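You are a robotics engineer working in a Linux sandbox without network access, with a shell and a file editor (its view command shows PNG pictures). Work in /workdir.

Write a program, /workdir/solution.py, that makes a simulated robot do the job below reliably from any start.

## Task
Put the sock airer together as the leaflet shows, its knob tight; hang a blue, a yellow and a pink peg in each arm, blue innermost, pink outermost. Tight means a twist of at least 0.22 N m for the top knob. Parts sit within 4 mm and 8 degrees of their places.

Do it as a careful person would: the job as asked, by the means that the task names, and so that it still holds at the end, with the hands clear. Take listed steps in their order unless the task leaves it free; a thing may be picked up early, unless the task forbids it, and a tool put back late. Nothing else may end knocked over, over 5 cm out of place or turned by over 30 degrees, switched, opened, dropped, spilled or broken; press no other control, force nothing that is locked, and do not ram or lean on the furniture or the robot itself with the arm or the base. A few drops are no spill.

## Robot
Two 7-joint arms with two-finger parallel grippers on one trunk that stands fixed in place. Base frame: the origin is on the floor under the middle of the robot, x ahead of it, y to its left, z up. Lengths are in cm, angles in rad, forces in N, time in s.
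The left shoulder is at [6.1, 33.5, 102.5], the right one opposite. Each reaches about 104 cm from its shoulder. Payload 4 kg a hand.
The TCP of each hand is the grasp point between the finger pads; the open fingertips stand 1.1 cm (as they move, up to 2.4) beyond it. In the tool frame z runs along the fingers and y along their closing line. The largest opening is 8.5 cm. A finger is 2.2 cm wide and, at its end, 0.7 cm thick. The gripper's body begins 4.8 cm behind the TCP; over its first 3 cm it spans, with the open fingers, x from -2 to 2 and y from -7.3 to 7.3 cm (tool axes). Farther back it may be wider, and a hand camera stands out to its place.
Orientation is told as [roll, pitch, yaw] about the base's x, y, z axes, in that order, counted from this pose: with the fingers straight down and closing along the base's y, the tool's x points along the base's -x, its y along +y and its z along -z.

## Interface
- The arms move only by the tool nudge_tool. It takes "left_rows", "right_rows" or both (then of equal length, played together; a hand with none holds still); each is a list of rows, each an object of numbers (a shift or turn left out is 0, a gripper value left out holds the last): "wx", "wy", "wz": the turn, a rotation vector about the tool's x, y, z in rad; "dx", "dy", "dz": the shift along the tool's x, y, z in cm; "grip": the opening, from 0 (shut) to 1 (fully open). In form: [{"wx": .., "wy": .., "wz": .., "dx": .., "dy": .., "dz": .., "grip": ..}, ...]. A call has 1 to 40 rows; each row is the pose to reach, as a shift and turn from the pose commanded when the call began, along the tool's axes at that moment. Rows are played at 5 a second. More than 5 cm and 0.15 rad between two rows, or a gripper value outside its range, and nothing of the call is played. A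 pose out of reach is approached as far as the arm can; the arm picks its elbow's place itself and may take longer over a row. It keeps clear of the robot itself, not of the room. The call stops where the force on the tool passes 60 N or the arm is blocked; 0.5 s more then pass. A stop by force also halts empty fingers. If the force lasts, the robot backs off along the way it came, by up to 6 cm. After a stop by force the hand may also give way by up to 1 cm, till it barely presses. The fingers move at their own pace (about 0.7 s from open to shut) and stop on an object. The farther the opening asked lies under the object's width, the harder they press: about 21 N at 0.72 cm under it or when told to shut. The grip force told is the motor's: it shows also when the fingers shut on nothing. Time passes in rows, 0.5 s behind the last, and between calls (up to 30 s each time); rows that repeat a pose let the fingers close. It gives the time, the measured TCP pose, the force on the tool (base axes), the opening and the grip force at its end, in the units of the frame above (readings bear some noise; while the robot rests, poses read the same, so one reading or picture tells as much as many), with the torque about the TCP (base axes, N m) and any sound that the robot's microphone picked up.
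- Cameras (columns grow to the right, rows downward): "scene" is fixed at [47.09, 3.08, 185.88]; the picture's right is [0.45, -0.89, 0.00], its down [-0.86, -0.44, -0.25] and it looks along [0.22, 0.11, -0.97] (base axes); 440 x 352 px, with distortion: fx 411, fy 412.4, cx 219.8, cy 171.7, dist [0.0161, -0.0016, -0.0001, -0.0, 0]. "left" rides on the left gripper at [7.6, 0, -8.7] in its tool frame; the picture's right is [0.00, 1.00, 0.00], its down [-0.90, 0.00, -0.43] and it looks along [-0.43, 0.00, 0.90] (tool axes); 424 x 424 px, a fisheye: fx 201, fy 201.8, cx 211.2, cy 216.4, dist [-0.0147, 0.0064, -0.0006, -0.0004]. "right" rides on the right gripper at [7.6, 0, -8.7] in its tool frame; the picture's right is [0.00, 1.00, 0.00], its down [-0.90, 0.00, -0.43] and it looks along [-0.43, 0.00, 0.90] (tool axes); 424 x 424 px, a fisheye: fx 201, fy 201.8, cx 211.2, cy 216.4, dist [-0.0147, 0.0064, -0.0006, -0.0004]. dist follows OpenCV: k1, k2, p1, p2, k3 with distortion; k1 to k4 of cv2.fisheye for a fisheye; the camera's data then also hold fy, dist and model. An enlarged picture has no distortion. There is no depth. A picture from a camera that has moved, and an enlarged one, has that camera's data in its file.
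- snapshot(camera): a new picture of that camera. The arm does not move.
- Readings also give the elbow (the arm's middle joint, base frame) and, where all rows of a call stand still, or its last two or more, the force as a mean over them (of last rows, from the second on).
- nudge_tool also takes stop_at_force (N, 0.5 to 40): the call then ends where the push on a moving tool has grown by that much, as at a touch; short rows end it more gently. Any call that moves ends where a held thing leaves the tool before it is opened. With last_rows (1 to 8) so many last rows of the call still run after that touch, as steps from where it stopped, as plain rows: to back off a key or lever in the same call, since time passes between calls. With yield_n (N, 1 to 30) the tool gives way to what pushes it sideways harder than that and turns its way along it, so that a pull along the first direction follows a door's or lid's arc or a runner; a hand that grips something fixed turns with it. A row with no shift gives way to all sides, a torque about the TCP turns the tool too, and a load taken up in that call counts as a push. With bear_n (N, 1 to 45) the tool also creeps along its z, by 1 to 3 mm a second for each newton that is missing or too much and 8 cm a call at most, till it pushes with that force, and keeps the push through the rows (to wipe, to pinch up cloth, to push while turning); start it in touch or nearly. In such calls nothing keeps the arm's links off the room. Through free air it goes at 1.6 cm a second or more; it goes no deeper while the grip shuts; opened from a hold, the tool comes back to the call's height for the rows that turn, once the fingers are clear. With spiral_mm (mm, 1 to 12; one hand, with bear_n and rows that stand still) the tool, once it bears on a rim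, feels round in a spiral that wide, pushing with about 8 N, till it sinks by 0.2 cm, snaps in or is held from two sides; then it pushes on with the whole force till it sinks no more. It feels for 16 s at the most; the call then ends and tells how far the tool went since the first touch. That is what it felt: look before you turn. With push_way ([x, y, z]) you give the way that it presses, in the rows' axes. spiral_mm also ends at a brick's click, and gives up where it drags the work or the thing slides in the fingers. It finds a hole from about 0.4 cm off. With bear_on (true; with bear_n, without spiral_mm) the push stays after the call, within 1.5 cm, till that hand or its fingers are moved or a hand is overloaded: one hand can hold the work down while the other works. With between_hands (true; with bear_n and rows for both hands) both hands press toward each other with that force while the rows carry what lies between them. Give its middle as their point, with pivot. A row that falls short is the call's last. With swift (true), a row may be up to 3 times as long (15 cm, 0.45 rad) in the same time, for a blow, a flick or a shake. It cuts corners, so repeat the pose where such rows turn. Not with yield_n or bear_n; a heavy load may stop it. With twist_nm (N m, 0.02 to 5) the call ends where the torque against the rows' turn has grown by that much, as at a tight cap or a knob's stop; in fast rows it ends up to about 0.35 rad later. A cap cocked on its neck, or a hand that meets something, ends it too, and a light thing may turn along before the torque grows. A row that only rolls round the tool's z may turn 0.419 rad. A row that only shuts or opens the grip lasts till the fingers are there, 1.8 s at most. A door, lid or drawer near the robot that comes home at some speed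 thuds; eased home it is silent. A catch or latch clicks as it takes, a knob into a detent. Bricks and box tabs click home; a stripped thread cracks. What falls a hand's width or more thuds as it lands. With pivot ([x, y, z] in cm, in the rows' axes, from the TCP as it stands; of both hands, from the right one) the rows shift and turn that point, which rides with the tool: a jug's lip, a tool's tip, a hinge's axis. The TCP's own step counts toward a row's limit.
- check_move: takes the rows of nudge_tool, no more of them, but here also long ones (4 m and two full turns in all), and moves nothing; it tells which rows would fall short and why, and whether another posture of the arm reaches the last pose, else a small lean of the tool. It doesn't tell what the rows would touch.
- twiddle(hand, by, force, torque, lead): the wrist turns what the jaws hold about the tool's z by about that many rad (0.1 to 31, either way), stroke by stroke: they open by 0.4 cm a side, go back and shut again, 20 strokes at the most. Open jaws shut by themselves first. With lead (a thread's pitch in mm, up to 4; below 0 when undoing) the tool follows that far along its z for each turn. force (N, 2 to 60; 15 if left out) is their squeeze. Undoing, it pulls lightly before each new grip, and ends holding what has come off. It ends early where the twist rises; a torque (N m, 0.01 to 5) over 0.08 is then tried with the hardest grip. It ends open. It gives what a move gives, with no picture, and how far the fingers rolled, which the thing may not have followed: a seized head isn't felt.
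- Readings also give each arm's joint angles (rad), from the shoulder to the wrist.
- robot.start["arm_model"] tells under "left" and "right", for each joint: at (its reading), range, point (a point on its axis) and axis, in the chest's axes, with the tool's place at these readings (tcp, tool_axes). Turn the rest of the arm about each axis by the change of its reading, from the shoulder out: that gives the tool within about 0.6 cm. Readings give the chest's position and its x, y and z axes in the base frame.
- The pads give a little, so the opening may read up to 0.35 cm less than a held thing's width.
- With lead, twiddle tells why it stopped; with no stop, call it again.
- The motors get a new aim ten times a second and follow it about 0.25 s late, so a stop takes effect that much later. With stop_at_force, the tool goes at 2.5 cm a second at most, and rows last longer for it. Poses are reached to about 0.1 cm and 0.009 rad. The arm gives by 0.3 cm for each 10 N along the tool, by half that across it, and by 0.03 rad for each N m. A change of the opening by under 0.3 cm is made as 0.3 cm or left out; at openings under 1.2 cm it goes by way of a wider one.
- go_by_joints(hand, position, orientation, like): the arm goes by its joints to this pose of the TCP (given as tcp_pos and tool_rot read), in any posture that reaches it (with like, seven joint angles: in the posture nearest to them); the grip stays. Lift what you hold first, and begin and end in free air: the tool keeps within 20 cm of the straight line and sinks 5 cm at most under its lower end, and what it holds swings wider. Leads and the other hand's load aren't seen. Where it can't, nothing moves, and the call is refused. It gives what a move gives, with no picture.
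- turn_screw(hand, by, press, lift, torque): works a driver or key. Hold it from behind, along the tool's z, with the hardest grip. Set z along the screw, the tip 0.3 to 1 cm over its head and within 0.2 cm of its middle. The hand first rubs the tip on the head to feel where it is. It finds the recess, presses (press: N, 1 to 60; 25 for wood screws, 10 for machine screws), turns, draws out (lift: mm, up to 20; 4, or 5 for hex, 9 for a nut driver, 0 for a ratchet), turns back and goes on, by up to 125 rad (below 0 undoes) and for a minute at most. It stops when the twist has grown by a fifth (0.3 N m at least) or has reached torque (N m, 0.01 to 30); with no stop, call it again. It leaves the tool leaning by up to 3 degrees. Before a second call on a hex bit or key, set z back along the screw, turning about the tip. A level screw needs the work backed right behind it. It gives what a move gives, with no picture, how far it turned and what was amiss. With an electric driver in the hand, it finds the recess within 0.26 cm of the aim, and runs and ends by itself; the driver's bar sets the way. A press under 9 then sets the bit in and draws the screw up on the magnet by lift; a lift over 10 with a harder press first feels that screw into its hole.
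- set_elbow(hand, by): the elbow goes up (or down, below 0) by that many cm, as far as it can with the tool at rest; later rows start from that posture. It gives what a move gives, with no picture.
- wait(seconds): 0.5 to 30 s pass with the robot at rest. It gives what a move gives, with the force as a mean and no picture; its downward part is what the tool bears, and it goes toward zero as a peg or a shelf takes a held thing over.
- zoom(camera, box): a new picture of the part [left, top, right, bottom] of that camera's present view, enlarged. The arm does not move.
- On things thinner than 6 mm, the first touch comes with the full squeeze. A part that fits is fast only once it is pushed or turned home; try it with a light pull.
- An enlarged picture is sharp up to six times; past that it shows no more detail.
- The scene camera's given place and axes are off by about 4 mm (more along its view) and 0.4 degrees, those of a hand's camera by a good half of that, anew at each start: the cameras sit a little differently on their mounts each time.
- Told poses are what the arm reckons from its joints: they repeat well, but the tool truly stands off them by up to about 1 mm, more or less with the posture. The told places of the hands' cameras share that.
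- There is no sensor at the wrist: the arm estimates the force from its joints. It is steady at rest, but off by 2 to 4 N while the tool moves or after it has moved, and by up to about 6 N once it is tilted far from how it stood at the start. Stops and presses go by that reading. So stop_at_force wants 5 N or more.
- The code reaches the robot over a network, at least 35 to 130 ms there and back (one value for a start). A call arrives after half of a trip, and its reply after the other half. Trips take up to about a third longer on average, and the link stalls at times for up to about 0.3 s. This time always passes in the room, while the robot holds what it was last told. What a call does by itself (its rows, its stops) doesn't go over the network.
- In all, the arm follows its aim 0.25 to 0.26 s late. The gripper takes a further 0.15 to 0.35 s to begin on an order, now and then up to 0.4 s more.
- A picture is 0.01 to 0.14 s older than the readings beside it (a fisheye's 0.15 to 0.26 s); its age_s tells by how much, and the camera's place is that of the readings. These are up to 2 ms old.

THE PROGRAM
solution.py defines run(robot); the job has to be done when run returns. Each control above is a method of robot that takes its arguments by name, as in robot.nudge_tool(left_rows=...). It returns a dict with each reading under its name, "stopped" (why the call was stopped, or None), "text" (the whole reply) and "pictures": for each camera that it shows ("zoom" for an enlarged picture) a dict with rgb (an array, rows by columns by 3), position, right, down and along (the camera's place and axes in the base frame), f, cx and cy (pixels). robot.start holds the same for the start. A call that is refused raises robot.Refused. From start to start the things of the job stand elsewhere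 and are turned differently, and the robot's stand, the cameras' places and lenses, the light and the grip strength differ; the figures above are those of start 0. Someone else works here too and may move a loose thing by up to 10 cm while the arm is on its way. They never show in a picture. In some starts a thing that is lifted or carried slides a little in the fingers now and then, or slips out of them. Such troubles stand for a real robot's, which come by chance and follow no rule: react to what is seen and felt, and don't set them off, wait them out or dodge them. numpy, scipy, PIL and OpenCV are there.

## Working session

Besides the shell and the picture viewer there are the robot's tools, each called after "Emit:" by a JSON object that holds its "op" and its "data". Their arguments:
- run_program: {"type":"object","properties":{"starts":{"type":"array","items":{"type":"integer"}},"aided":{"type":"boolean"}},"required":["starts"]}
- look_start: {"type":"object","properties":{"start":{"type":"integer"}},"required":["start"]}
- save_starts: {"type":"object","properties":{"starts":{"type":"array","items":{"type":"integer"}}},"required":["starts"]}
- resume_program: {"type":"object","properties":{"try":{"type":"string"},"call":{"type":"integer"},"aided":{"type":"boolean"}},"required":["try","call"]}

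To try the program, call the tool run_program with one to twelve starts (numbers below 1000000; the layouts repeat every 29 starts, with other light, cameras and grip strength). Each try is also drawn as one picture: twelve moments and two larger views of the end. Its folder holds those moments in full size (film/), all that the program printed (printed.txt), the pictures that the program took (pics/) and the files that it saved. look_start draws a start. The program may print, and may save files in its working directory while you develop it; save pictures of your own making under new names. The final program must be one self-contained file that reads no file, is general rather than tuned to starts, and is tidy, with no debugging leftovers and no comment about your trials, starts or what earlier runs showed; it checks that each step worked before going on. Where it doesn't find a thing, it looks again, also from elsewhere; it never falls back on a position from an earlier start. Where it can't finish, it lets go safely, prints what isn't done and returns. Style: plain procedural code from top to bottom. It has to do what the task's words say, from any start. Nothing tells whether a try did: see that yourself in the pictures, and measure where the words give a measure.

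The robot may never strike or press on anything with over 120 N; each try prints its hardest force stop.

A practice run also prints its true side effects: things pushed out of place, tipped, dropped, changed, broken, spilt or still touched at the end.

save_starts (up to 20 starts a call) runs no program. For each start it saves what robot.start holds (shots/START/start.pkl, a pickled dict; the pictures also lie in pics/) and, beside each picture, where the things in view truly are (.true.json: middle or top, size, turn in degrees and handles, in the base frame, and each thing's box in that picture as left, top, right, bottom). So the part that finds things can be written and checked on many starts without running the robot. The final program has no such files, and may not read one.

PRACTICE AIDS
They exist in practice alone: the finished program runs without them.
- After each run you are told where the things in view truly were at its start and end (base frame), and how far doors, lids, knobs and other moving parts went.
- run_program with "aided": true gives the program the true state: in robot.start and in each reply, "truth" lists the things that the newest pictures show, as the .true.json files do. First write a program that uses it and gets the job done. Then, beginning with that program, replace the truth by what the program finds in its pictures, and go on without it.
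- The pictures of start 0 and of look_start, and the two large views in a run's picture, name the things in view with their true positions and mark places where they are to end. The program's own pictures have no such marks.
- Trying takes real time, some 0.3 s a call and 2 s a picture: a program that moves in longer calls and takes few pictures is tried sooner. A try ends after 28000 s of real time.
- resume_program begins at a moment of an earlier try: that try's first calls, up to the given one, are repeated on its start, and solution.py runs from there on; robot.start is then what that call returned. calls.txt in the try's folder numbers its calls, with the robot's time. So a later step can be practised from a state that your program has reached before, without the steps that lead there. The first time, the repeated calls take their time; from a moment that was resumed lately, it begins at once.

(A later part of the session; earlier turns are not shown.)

```bash
cd /workdir; cat src/30_robot.py src/60_move.py
```

```text
# ---------------------------------------------------------------- the robot

def call(name, **arguments):
    try:
        reply = getattr(state["robot"], name)(**arguments)
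    except state["robot"].Refused as refusal:
        raise Setback(f"the robot refused: {refusal}") from refusal
    if "left_tcp_pos" in reply:
        state["reading"] = reply
    return reply


def reading(hand, name):
    return np.array(state["reading"][f"{hand}_{name}"], float)


def tool(hand):
    rotation = Rotation.from_euler("xyz", reading(hand, "tool_rot")).as_matrix()
    return pose(reading(hand, "tcp_pos"), rotation @ DOWN)


def posture(hand, poses):
    """With the elbow up: the span from shoulder to wrist, the wrist's bend, its downward part, and its roll."""
    wrist = wrist_of(hand, poses)
    span = length(wrist)
    across = unit(np.cross(wrist, Z))
    cosine = np.clip((span ** 2 + FOREARM ** 2 - UPPER_ARM ** 2) / (2 * span * FOREARM), -1, 1)[..., None]
    forearm = cosine * unit(wrist) - np.sqrt(1 - cosine ** 2) * np.cross(across, unit(wrist))
    local = np.stack([np.cross(across, forearm), across, forearm], -2) @ poses[..., :3, :3]
    twist = np.arctan2(local[..., 1, 0] - local[..., 0, 1], local[..., 0, 0] + local[..., 1, 1])
    swivel = np.arctan2(-local[..., 1, 2], np.abs(local[..., 0, 2]) + 0.2)
    roll = (twist - swivel + np.pi) % (2 * np.pi) - np.pi
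    return span, np.arccos(np.clip(local[..., 2, 2], -1, 1)), -local[..., 0, 2], roll


def strain(hand, poses):
    """How awkward tool poses are for the arm; infinite where they are out of its reach."""
    span, bend, downward, roll = posture(hand, poses)
    cost = (np.maximum(span - 64, 0) / 7) ** 2 + (roll / 2.5) ** 4 + (np.maximum(bend - 1.6, 0) / 0.35) ** 2
    cost = cost + 1.5 * np.clip((0.4 - downward) / 0.4, 0, 1) * np.clip((1.2 - bend) / 0.8, 0, 1)
    # An upper arm that stands upright may flip over backward.
    cost = cost + (np.maximum(FOREARM + 7 - length(wrist_of(hand, poses) - UPPER_ARM * Z), 0) / 4) ** 2
    return np.where((span < STRETCH) & (span > 31) & (bend < 1.95) & (np.abs(roll) < 2.85), cost, np.inf)


def wrist_of(hand, poses):
    return poses[..., :3, 3] - WRIST_TO_TOOL * poses[..., :3, 2] - SHOULDER[hand]


def drawn_in(hand, goal):
    """The pose, shifted toward the shoulder as far as the arm's length asks."""
    wrist = wrist_of(hand, goal)
    excess = length(wrist[:2]) - np.sqrt(STRETCH ** 2 - 1 - wrist[2] ** 2)
    return shifted(goal, -max(excess, 0) * unit(wrist * (1, 1, 0)))


def sweep(hand, start, goal, long_way=False):
    """Closely spaced poses that take the wrist round the shoulder; the tool may roll the long way."""
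    wrists = [wrist_of(hand, end) for end in (start, goal)]
    headings = [np.arctan2(wrist[1], wrist[0]) for wrist in wrists]
    first, last = (turn(-Z * heading) @ end[:3, :3] for heading, end in zip(headings, (start, goal)))
    swing = turn_onto(first[:, 2], last[:, 2])
    roll = turn_vector((turn(swing) @ first).T @ last)[2]
    if long_way:
        roll -= np.copysign(2 * np.pi, roll)
    turning = np.hypot(length(swing), roll) + abs(headings[1] - headings[0])
    path = []
    for share in np.linspace(0, 1, int(max(apart(start, goal)[0], turning / 0.033)) + 2):
        heading, radius, height = np.array([headings, [length(wrist[:2]) for wrist in wrists],
                                            [start[2, 3], goal[2, 3]]]) @ (1 - share, share)
        rotation = turn(Z * heading) @ turn(share * swing) @ first @ turn(share * roll * Z)
        position = SHOULDER[hand] + turn(Z * heading) @ X * radius + WRIST_TO_TOOL * rotation[:, 2]
        path.append(drawn_in(hand, pose([*position[:2], height], rotation)))
    return [start] + path[1:-1] + [goal]


def thinned(path):
    """As few of the poses as the limits on a row allow."""
    kept = [path[0]]
    for here, following in zip(path[1:], path[2:]):
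        distance, angle = apart(kept[-1], following)
        if distance > 4.1 or angle > 0.135:
            kept.append(here)
    return kept[1:] + [path[-1]]


def steps(start, goal, step):
    distance, angle = apart(start, goal)
    count = int(max(distance / step, angle / 0.1)) + 1
    return [blend(start, goal, (k + 1) / count) for k in range(count)]


def rows_for(hand, path):
    moves = [inverse(state["aim"][hand]) @ goal for goal in path]
    values = [np.r_[turn_vector(move[:3, :3]), move[:3, 3]].tolist() for move in moves]
    return {f"{hand}_rows": [dict(zip(("wx", "wy", "wz", "dx", "dy", "dz"), row)) for row in values]}


def follow(hand, path, **options):
    """Plays the poses; tells whether the tool got to the last one. A lost load is a setback."""
    while path:
        part = list(itertools.takewhile(lambda goal: apart(state["aim"][hand], goal)[1] < 2.8, path[:40]))
        path = path[len(part):]
        stopped = call("nudge_tool", **rows_for(hand, part), **options)["stopped"]
        distance, angle = apart(part[-1], tool(hand))
        leeway = 1 + GIVE * options.get("stop_at_force", 0)
        arrived = not stopped and distance < leeway and angle < 0.08 * leeway
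        state["aim"][hand] = part[-1] if arrived else tool(hand)
        check_load(hand)
        if not arrived:
            return False
    return True


def check_load(hand):
    """Keeps track of a held part."""
    load = state["load"][hand]
    if load:
        load["part"]["pose"] = tool(hand) @ load["hold"]
    if load and reading(hand, "opening") < load["width"] - 0.6:
        state["load"][hand] = None
        lose(load["part"])
        raise Setback(f"the {load['part']['name']} left the {hand} hand")


def glide(hand, path):
    """Follows poses through free air and comes to rest."""
    if not follow(hand, path + path[-1:] * 3):
        raise Setback(f"the {hand} hand did not get where it was sent")
    distance, angle = apart(state["aim"][hand], tool(hand))
    share = 1.0 if distance > 0.13 or angle > 0.01 else 0.3
    state["aim"][hand] = blend(state["aim"][hand], tool(hand), share)


def slide(hand, goal, step=2.5):
    glide(hand, steps(state["aim"][hand], goal, step))


def press(hand, goal, force, step=0.4):
    """Moves straight toward a pose until the push has grown by force, and then eases off."""
    if follow(hand, steps(state["aim"][hand], goal, step) + [goal], stop_at_force=force):
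        if apart(goal, tool(hand))[0] > 0.25:
            follow(hand, [tool(hand)] * 2)


def grip(hand, opening):
    if abs(reading(hand, "opening") - opening) > 0.25:
        call("nudge_tool", **{f"{hand}_rows": [{"grip": float(np.clip(opening / FULL_OPENING, 0, 1))}]})


def told_pose(picture):
    axes = np.array([picture["right"], picture["down"], picture["along"]]).T
    return pose(picture["position"], Rotation.from_matrix(axes).as_matrix())


def camera_pose(camera):
    told = state["mount"][camera] if camera == "scene" else tool(camera) @ state["mount"][camera]
    return told @ state["correction"][camera]


def zoom_box(camera, rays):
    """The part of the camera's own picture that holds the rays, or None."""
    lens = state["lens"][camera]
    angles = np.arctan2(length(rays[:, :2]), rays[:, 2])
    radii = angles if lens.get("model") == "fisheye" else np.tan(np.minimum(angles, 1.3))
    pixels = lens["f"] * radii[:, None] * unit(rays[:, :2]) + (lens["cx"], lens["cy"])
    low = np.maximum(np.floor(pixels.min(0)) - 1, 0)
    high = np.minimum(np.ceil(pixels.max(0)) + 2, lens["rgb"].shape[1::-1])
    return [int(v) for v in (*low, *high)] if (high - low).min() >= 12 else None


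def enlargement(camera, to_rays, columns, rows):
    """Those columns and rows of a view, from one enlarged picture; not a number where it shows nothing."""
    size = columns[1] - columns[0], rows[1] - rows[0]
    box = zoom_box(camera, np.array([(u, v, 1) for u in np.linspace(*columns, 3)
                                     for v in np.linspace(*rows, 3)]) @ to_rays.T)
    if not box:
        return np.full((size[1], size[0], 3), np.nan)
    picture = call("zoom", camera=camera, box=box)["pictures"]["zoom"]
    lens = np.c_[picture["f"] * X, picture["f"] * Y, [picture["cx"], picture["cy"], 1]]
    warp = lens @ to_rays @ np.c_[X, Y, [columns[0], rows[0], 1]]
    return cv2.warpPerspective(picture["rgb"].astype(np.float32), warp, size, borderValue=(np.nan,) * 3,
                               flags=cv2.INTER_LINEAR | cv2.WARP_INVERSE_MAP)


def sharpened(coarse, fine):
    """The fine picture's pixels at the coarse one's exposure; where they are clipped, the coarse ones fill in."""
    sound = (np.maximum(coarse, fine) < CLIPPED).all(1)
    if not sound.any():
        return fine
    matched = fine * np.median((coarse[sound] + 1) / (fine[sound] + 1), 0)
    return np.where(fine < CLIPPED, matched, np.maximum(matched, coarse))


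def look(camera, centre, radius, scale=None):
    """A view round a point, from one enlargement.

    With a scale, in pixels to the cm, it is put together from several, and faces straight down where it can.
    """
    size = 400 if scale is None else int(2 * radius * scale)
    eye = camera_pose(camera)
    sight = centre - eye[:3, 3]
    along = -Z if scale and unit(sight)[2] < -0.75 else unit(sight)
    tilt = pose(rotation=turn(turn_onto(Z, along @ eye[:3, :3])))
    f = size / (2 * radius) * (sight @ along)
    view = {"pose": eye @ tilt, "f": f, "centre": np.zeros(2), "camera": camera, "point": centre,
            "blockers": NO_BOXES}
    view["centre"] = size / 2 - project(view, centre)
    to_rays = tilt[:3, :3] @ inverse(np.c_[f * X, f * Y, [*view["centre"], 1]])
    canvas = np.full((size, size, 3), (150, 125, 95), np.float32)
    cuts = np.linspace(0, size, int(np.ceil(size / 400)) + 1).astype(int)
    tiles = list(itertools.product(zip(cuts, cuts[1:]), repeat=2)) if size > 400 else []
    for count, (columns, rows) in enumerate([((0, size), (0, size))] + tiles):
        fresh = enlargement(camera, to_rays, columns, rows)
        seen, patch = np.isfinite(fresh[..., 0]), canvas[slice(*rows), slice(*columns)]
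        patch[seen] = sharpened(patch[seen], fresh[seen]) if count else fresh[seen]
    view["rgb"] = cv2.GaussianBlur(canvas, (0, 0), 0.7) * state["gains"][camera]
    return view


def wake(robot):
    state.clear()
    state.update(robot=robot, reading=robot.start, lens={}, mount={}, correction={}, gains={})
    state.update(aim={hand: tool(hand) for hand in HANDS}, load=dict.fromkeys(HANDS), tried=[])
    for camera in ("scene",) + HANDS:
        picture = robot.start["pictures"].get(camera) or call("snapshot", camera=camera)["pictures"][camera]
        base = np.eye(4) if camera == "scene" else tool(camera)
        state["lens"][camera] = picture
        state["mount"][camera] = inverse(base) @ told_pose(picture)
        state["correction"][camera] = np.eye(4)
        state["gains"][camera] = np.ones(3, np.float32)


def facing(position, heading, lean=0.0):
    """A tool pose with the camera on the side of heading, and the fingers leaning that way."""
    return pose(position, turn(Z * (heading + np.pi)) @ turn(Y * lean) @ DOWN)


def heading_of(hand, point):
    return np.arctan2(point[1] - SHOULDER[hand][1], point[0] - SHOULDER[hand][0])


def plain_joints(hand, goal):
    """Roughly the joint angles that reach a pose with the elbow up and the wrist unwound."""
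    wrist, (span, bend, downward, roll) = wrist_of(hand, goal), posture(hand, goal)
    elbow = np.arccos(np.clip((span ** 2 - UPPER_ARM ** 2 - FOREARM ** 2) / (2 * UPPER_ARM * FOREARM), -1, 1))
    lift = np.arccos(wrist[2] / span) - np.arcsin(FOREARM * np.sin(elbow) / span)
    return np.array([-SIDE[hand] * np.arctan2(wrist[1], wrist[0]), lift, 0, elbow,
                     0, np.copysign(bend, downward + 0.1), SIDE[hand] * roll])


def is_contorted(hand):
    off = np.abs(reading(hand, "joint angles") - plain_joints(hand, tool(hand)))
    return (off[::2] > (1.5, 1.5, 2.3, 2.3)).any()


def swing_over(hand, goal):
    """Goes to a pose by the joints, into the plain posture; tells whether the tool got there."""
    angles = Rotation.from_matrix(goal[:3, :3] @ DOWN).as_euler("xyz")
    try:
        call("go_by_joints", hand=hand, position=goal[:3, 3].tolist(), orientation=angles.tolist(),
             like=plain_joints(hand, goal).tolist())
    except Setback:
        return False
    call("wait", seconds=0.5)
    state["aim"][hand] = tool(hand)
    check_load(hand)
    distance, angle = apart(goal, tool(hand))
    return distance < 0.8 and angle < 0.05


def table_middle():
    eye = camera_pose("scene")
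    return eye[:3, 3] + eye[:3, 2] * (TABLE - eye[2, 3]) / eye[2, 2]


def rest_pose(hand, outward=85 * DEG):
    heading = heading_of(hand, table_middle()) + SIDE[hand] * outward
    return facing(SHOULDER[hand] + turn(Z * heading) @ (38, 0, 4), heading)


def viewpoint(hand, point):
    """A pose from which the hand's camera overlooks the table round a point."""
    return drawn_in(hand, facing([*point[:2], 98], heading_of(hand, point), 28 * DEG))


# ---------------------------------------------------------------- moving about

HEIGHTS = (0, 82, 88, 94, 100, 106, 112)


def body_of(hand):
    """A gripper and its load as boxes in the tool's frame."""
    load = state["load"][hand]
    carried = placed(load["hold"], SHAPES[load["part"]["kind"]]["solids"]) if load else NO_BOXES
    return np.r_[hand_solids(reading(hand, "opening")), carried]


def cheapest_path(hand, paths, onward=0):
    """Of several paths, that which is short, easy on the arm, clear of everything and safe for a load, and its cost.

    onward tells for how many poses the tool will go on as high and as near the table's edge as it ends.
    """
    other = OTHER[hand]
    body, solids = body_of(hand), np.r_[obstacles(), limbs(other)[:2], placed(tool(other), body_of(other))]

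    def costs(path):
        room = gaps(placed(path, body), solids, 2.5).reshape(len(path), -1).min(1)
        risk = 0.3 * exposure(path) + 0.001 * (path[:, 2, 3] - TABLE) if state["load"][hand] else 0
        return 0.02 + 0.1 * (2.5 - room) ** 3 + 10 * (room < 0) + 0.02 * np.minimum(strain(hand, path), 100) + risk

    path, each = min(((path, costs(np.array(path))) for path in paths),
                     key=lambda pair: pair[1].sum() + onward * pair[1][-1])
    return path, each.sum()


def ways_out(hand, start, height, afar):
    """Paths that back off along the tool and rise to a height; a load that goes afar may first go aside, and sink."""
    offsets = [-back * start[:3, 2] for back in (0, 7, 14)]
    if afar:
        asides = (0, 20, -20) if start[2, 3] > height + 3 > TABLE else (0,)
        offsets += [bench_frame()[:3, :3] @ (aside, inward, 1.5) for aside in asides for inward in (5, 9, 14)]
    paths = []
    for offset in offsets:
        bend = drawn_in(hand, shifted(start, offset))
        top = drawn_in(hand, shifted(bend, Z * max(height - bend[2, 3], -30 * (length(offset) > 20))))
        paths.append([start] + steps(start, bend, 1) + steps(bend, top, 1))
    return paths


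def route(hand, goal, heights):
    """The three legs, out, across and in, of the best way to a pose."""
    start, best, least = state["aim"][hand], None, np.inf
    afar = bool(state["load"][hand]) and apart(start, goal)[0] > 15
    for height in heights:
        (up, first), (down, last) = (cheapest_path(hand, ways_out(hand, end, height, afar), 30 * afar)
                                     for end in (start, goal))
        if first + last < least:
            across, middle = cheapest_path(hand, [sweep(hand, up[-1], down[-1], way) for way in (False, True)])
            if first + middle + last < least:
                best, least = (up, across, down[::-1]), first + middle + last
    return best


def travel_by_joints(hand, goal):
    """Rises, swings over and comes down again; tells whether that worked."""
    up, _, down = route(hand, goal, HEIGHTS[-1:])
    follow(hand, thinned(up))
    across = tool(hand)[2, 3] > 100 and swing_over(hand, down[0])
    if not across and tool(hand)[2, 3] > 100 and swing_over(hand, shifted(rest_pose(hand, 45 * DEG), 6 * Z)):
        across = swing_over(hand, down[0])
    return across and follow(hand, down[:1] + thinned(down))


def travel_by_rows(hand, goal):
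    up, across, down = route(hand, goal, HEIGHTS)
    rows = sum((thinned(leg) + leg[-1:] for leg in (up, across, down) if len(leg) > 3 or leg is across), [])
    within_reach = np.isfinite(strain(hand, np.array(across)))
    return within_reach[within_reach[:15].argmax():].all() and follow(hand, rows)


def travel(hand, goal):
    """Takes the tool to a pose; an arm that is contorted, or can't follow the way there, goes by its joints."""
    ways = (travel_by_joints, travel_by_rows) if is_contorted(hand) else (travel_by_rows, travel_by_joints)
    if not any(way(hand, goal) for way in ways):
        raise Setback(f"the {hand} hand did not get where it was sent")
    slide(hand, goal)


def settle(hand, goal):
    """Goes a short way to a pose, and corrects the aim until the readings agree with it."""
    slide(hand, goal, 1.2)
    for _ in range(2):
        distance, angle = apart(goal, tool(hand))
        if distance > 0.03 or angle > 0.004:
            follow(hand, [state["aim"][hand] @ inverse(tool(hand)) @ goal] * 3)


def withdraw(hand, distance, step=1.1):
    """Takes a hand slowly up, or back along the tool, whichever keeps it clearer of the things round it."""
    start = state["aim"][hand]
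    ends = [drawn_in(hand, shifted(start, distance * unit(share * Z - (1 - share) * start[:3, 2])))
            for share in (0, 0.5, 1)]
    glide(hand, cheapest_path(hand, [steps(start, end, step) for end in ends])[0])


def park(hand, outward=85 * DEG):
    if apart(rest_pose(hand, outward), tool(hand))[0] > 2:
        travel(hand, rest_pose(hand, outward))


# ---------------------------------------------------------------- looking closely

ON_MOUNT = (0.3, 0.3, 0.3, 0.005, 0.005, 0.005)
IN_FINGERS = (0.2, 0.04, 0.2, 0.005, 0.1, 0.005)
SLIPPED = (0.8, 0.04, 0.8, 0.01, 0.1, 0.01)
OFFERED = (0.4, 0.3, 0.4, 0.05, 0.1, 0.05)
ROLLED = (0.1, 0.1, 0.1, 0.1, 0.01, 0.003)
BUILT = (0.5, 0.5, 0.06, 0.015, 0.015, 0.08)
IN_SEAT = (0.08, 0.08, 0.5, 0.02, 0.02, 0.08)


def close_up(hand, thing, wider=0.0):
    """A view by the hand's camera that just holds a thing, or is wider by an angle."""
    eye, solids = camera_pose(hand)[:3, 3], solids_of([thing])
    rays = unit(corners(grown(solids, 1.0)).reshape(-1, 3) - eye)
    outermost = rays[(rays @ rays.mean(0)).argmin()]
    centre = unit(outermost + rays[(rays @ outermost).argmin()])
    angle = max(0.9 * np.arccos((rays @ centre).min()), 3.8 / length(corners(solids) - eye).min())
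    return look(hand, eye + centre, np.tan(min(angle + wider, 0.75)))


def overlook(hand, point, leeway=0.0):
    """Surveys the table round a point with a hand's camera."""
    park(OTHER[hand])
    travel(hand, viewpoint(hand, point - 9 * turn(Z * heading_of(hand, point)) @ X))
    grip(hand, FULL_OPENING)
    survey(look(hand, point, 25, 16), leeway)


def align_by_fingers(hand, point):
    """Finds how the hand's camera sits on its mount, from the open fingers; gives the share of them that it saw."""
    park(OTHER[hand])
    grip(hand, FULL_OPENING)
    travel(hand, viewpoint(hand, point))
    balance_by_boards(look(hand, point, 25, 8))
    view = look(hand, apply(tool(hand), -Z), 6.3, 31.7)
    return align(view, SHAPES["fingers"], tool(hand), 1.0, ON_MOUNT, np.arange(-1.2, 1.3, 0.3))


def measure_loose(hand, part):
    if not find_again(part, close_up(hand, part)) and not find_again(part, close_up(hand, part, 0.2), True):
        part["status"] = "missing"
        raise Setback(f"the {part['name']} is not where it was")


def note_hold(part, match):
    if match.share > SEEN:
        holder = holder_of(part)
        part["pose"], state["load"][holder]["hold"] = match.pose, inverse(tool(holder)) @ match.pose


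def measure_load(hand, part, may_swing=True):
    """Finds with a hand's camera how a part sits in the fingers; the more it has slid, the clearer that must be."""
    holder, model, before = holder_of(part), SHAPES[part["kind"]], part["pose"]
    pads = tool(holder) @ pose((fingertip(state["load"][holder]["width"]) - 0.7) * Z)
    view = screened(close_up(hand, part), part)
    slack, layers = IN_FINGERS if hand == holder else OFFERED, layers_for(part, view)
    match = rated(model, fit(model, before, view, before, slack, pads, (6, 4, 2.5, 2)), view, layers)
    moved = locate(model, [before], view, layers, 0.7, slack, pads)
    if moved.share > match.share + 0.035 and moved.evidence > match.evidence + 0.3:
        match = moved
    if may_swing and match.share < CLEARLY_SEEN:
        view = screened(close_up(hand, part, 0.2), part)
        guesses = [turned_about(pads, Y * swing, before) for swing in np.linspace(-1.5, 1.5, 31)]
        swung = locate(model, guesses, view, tinted(view, part["colour"], 0.06), 2.0, SLIPPED, pads)
        old, new = (rated(model, one.pose, view, layers_for(part, view)) for one in (match, swung))
        if new.share > max(old.share, match.share) + 0.12 and new.evidence > max(old.evidence, match.evidence) + 1.4:
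            match = new
    note_hold(part, match)


def measure_tenon(hand, arm):
    """The pads leave an arm rolled as it lay; its tenon, where the camera sees it, tells by how much."""
    root = arm["pose"] @ pose(TENON * X)
    if apply(inverse(root), camera_pose(hand)[:3, 3])[0] < -2.5:
        view = screened(look(hand, apply(root, -0.5 * Z), 5.0), arm)
        view.update(rgb=view["rgb"][100:300, 100:300].copy(), centre=view["centre"] - 100)
        guesses = [turned_about(root, X * roll, arm["pose"]) for roll in (0, -0.07, 0.07)]
        match = locate(SHAPES["arm"], guesses, view, tinted(view, "mint", 0.1), 0.2, ROLLED, root)
        if apart(match.pose, arm["pose"])[1] < 0.16:
            note_hold(arm, match)


def not_found(part, surely=False):
    """A fitted part that isn't seen or felt in its place is a setback; the third time in a row it counts as gone."""
    part["misses"] += 1
    if surely or part["misses"] > 2:
        lose(part)
    raise Setback(f"the {part['name']} is not in its place")


def host_shape(seat):
    """The shape that tells where a seat is, and the things that it is made of."""
    host = seat["host"]["part"]
    return (SHAPES["hub on post"], [host, host["host"]]) if host["kind"] == "hub" else (SHAPES[host["kind"]], [host])


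def measure_host(hand, seat):
    """Measures the part that has the seat."""
    model, pieces = host_shape(seat)
    host, slender = pieces[0], pieces[0]["kind"] == "post"
    if slender:
        measure_host(hand, seat["host"])
    yaw = np.arctan2(host["pose"][1, 0], host["pose"][0, 0])
    guess = pose([*host["pose"][:2, 3], seat["host"]["height"]], turn(Z * yaw))
    view = screened(close_up(hand, host), *pieces)
    match = locate(model, [guess], view, layers_for(host, view), 0.2 if slender else 1.0, BUILT, guess)
    if match.share < SEEN:
        not_found(host)
    host["misses"] = 0
    relocate(host, match.pose)


def height_in_seat(hand, part, seat):
    """How far a part that has been let go stands above its place; infinite where it isn't seen there."""
    measure_host(hand, seat["host"] if part["kind"] == "hub" else seat)
    kind, home = part["kind"], seat_pose(seat)
    view = screened(close_up(hand, part), part)
    yaws = np.arange(0, 60, 15) * DEG if kind == "knob" else [0]
    guesses = [home @ pose(rise * Z) @ spin(yaw) for rise in np.arange(0, ENTRY[kind], 0.5) for yaw in yaws]
    match = locate(SHAPES[kind], guesses, view, layers_for(part, view), 0.4, IN_SEAT, home)
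    return max(apply(inverse(home), match.pose[:3, 3])[2], 0) if match.share > SEEN else np.inf
```

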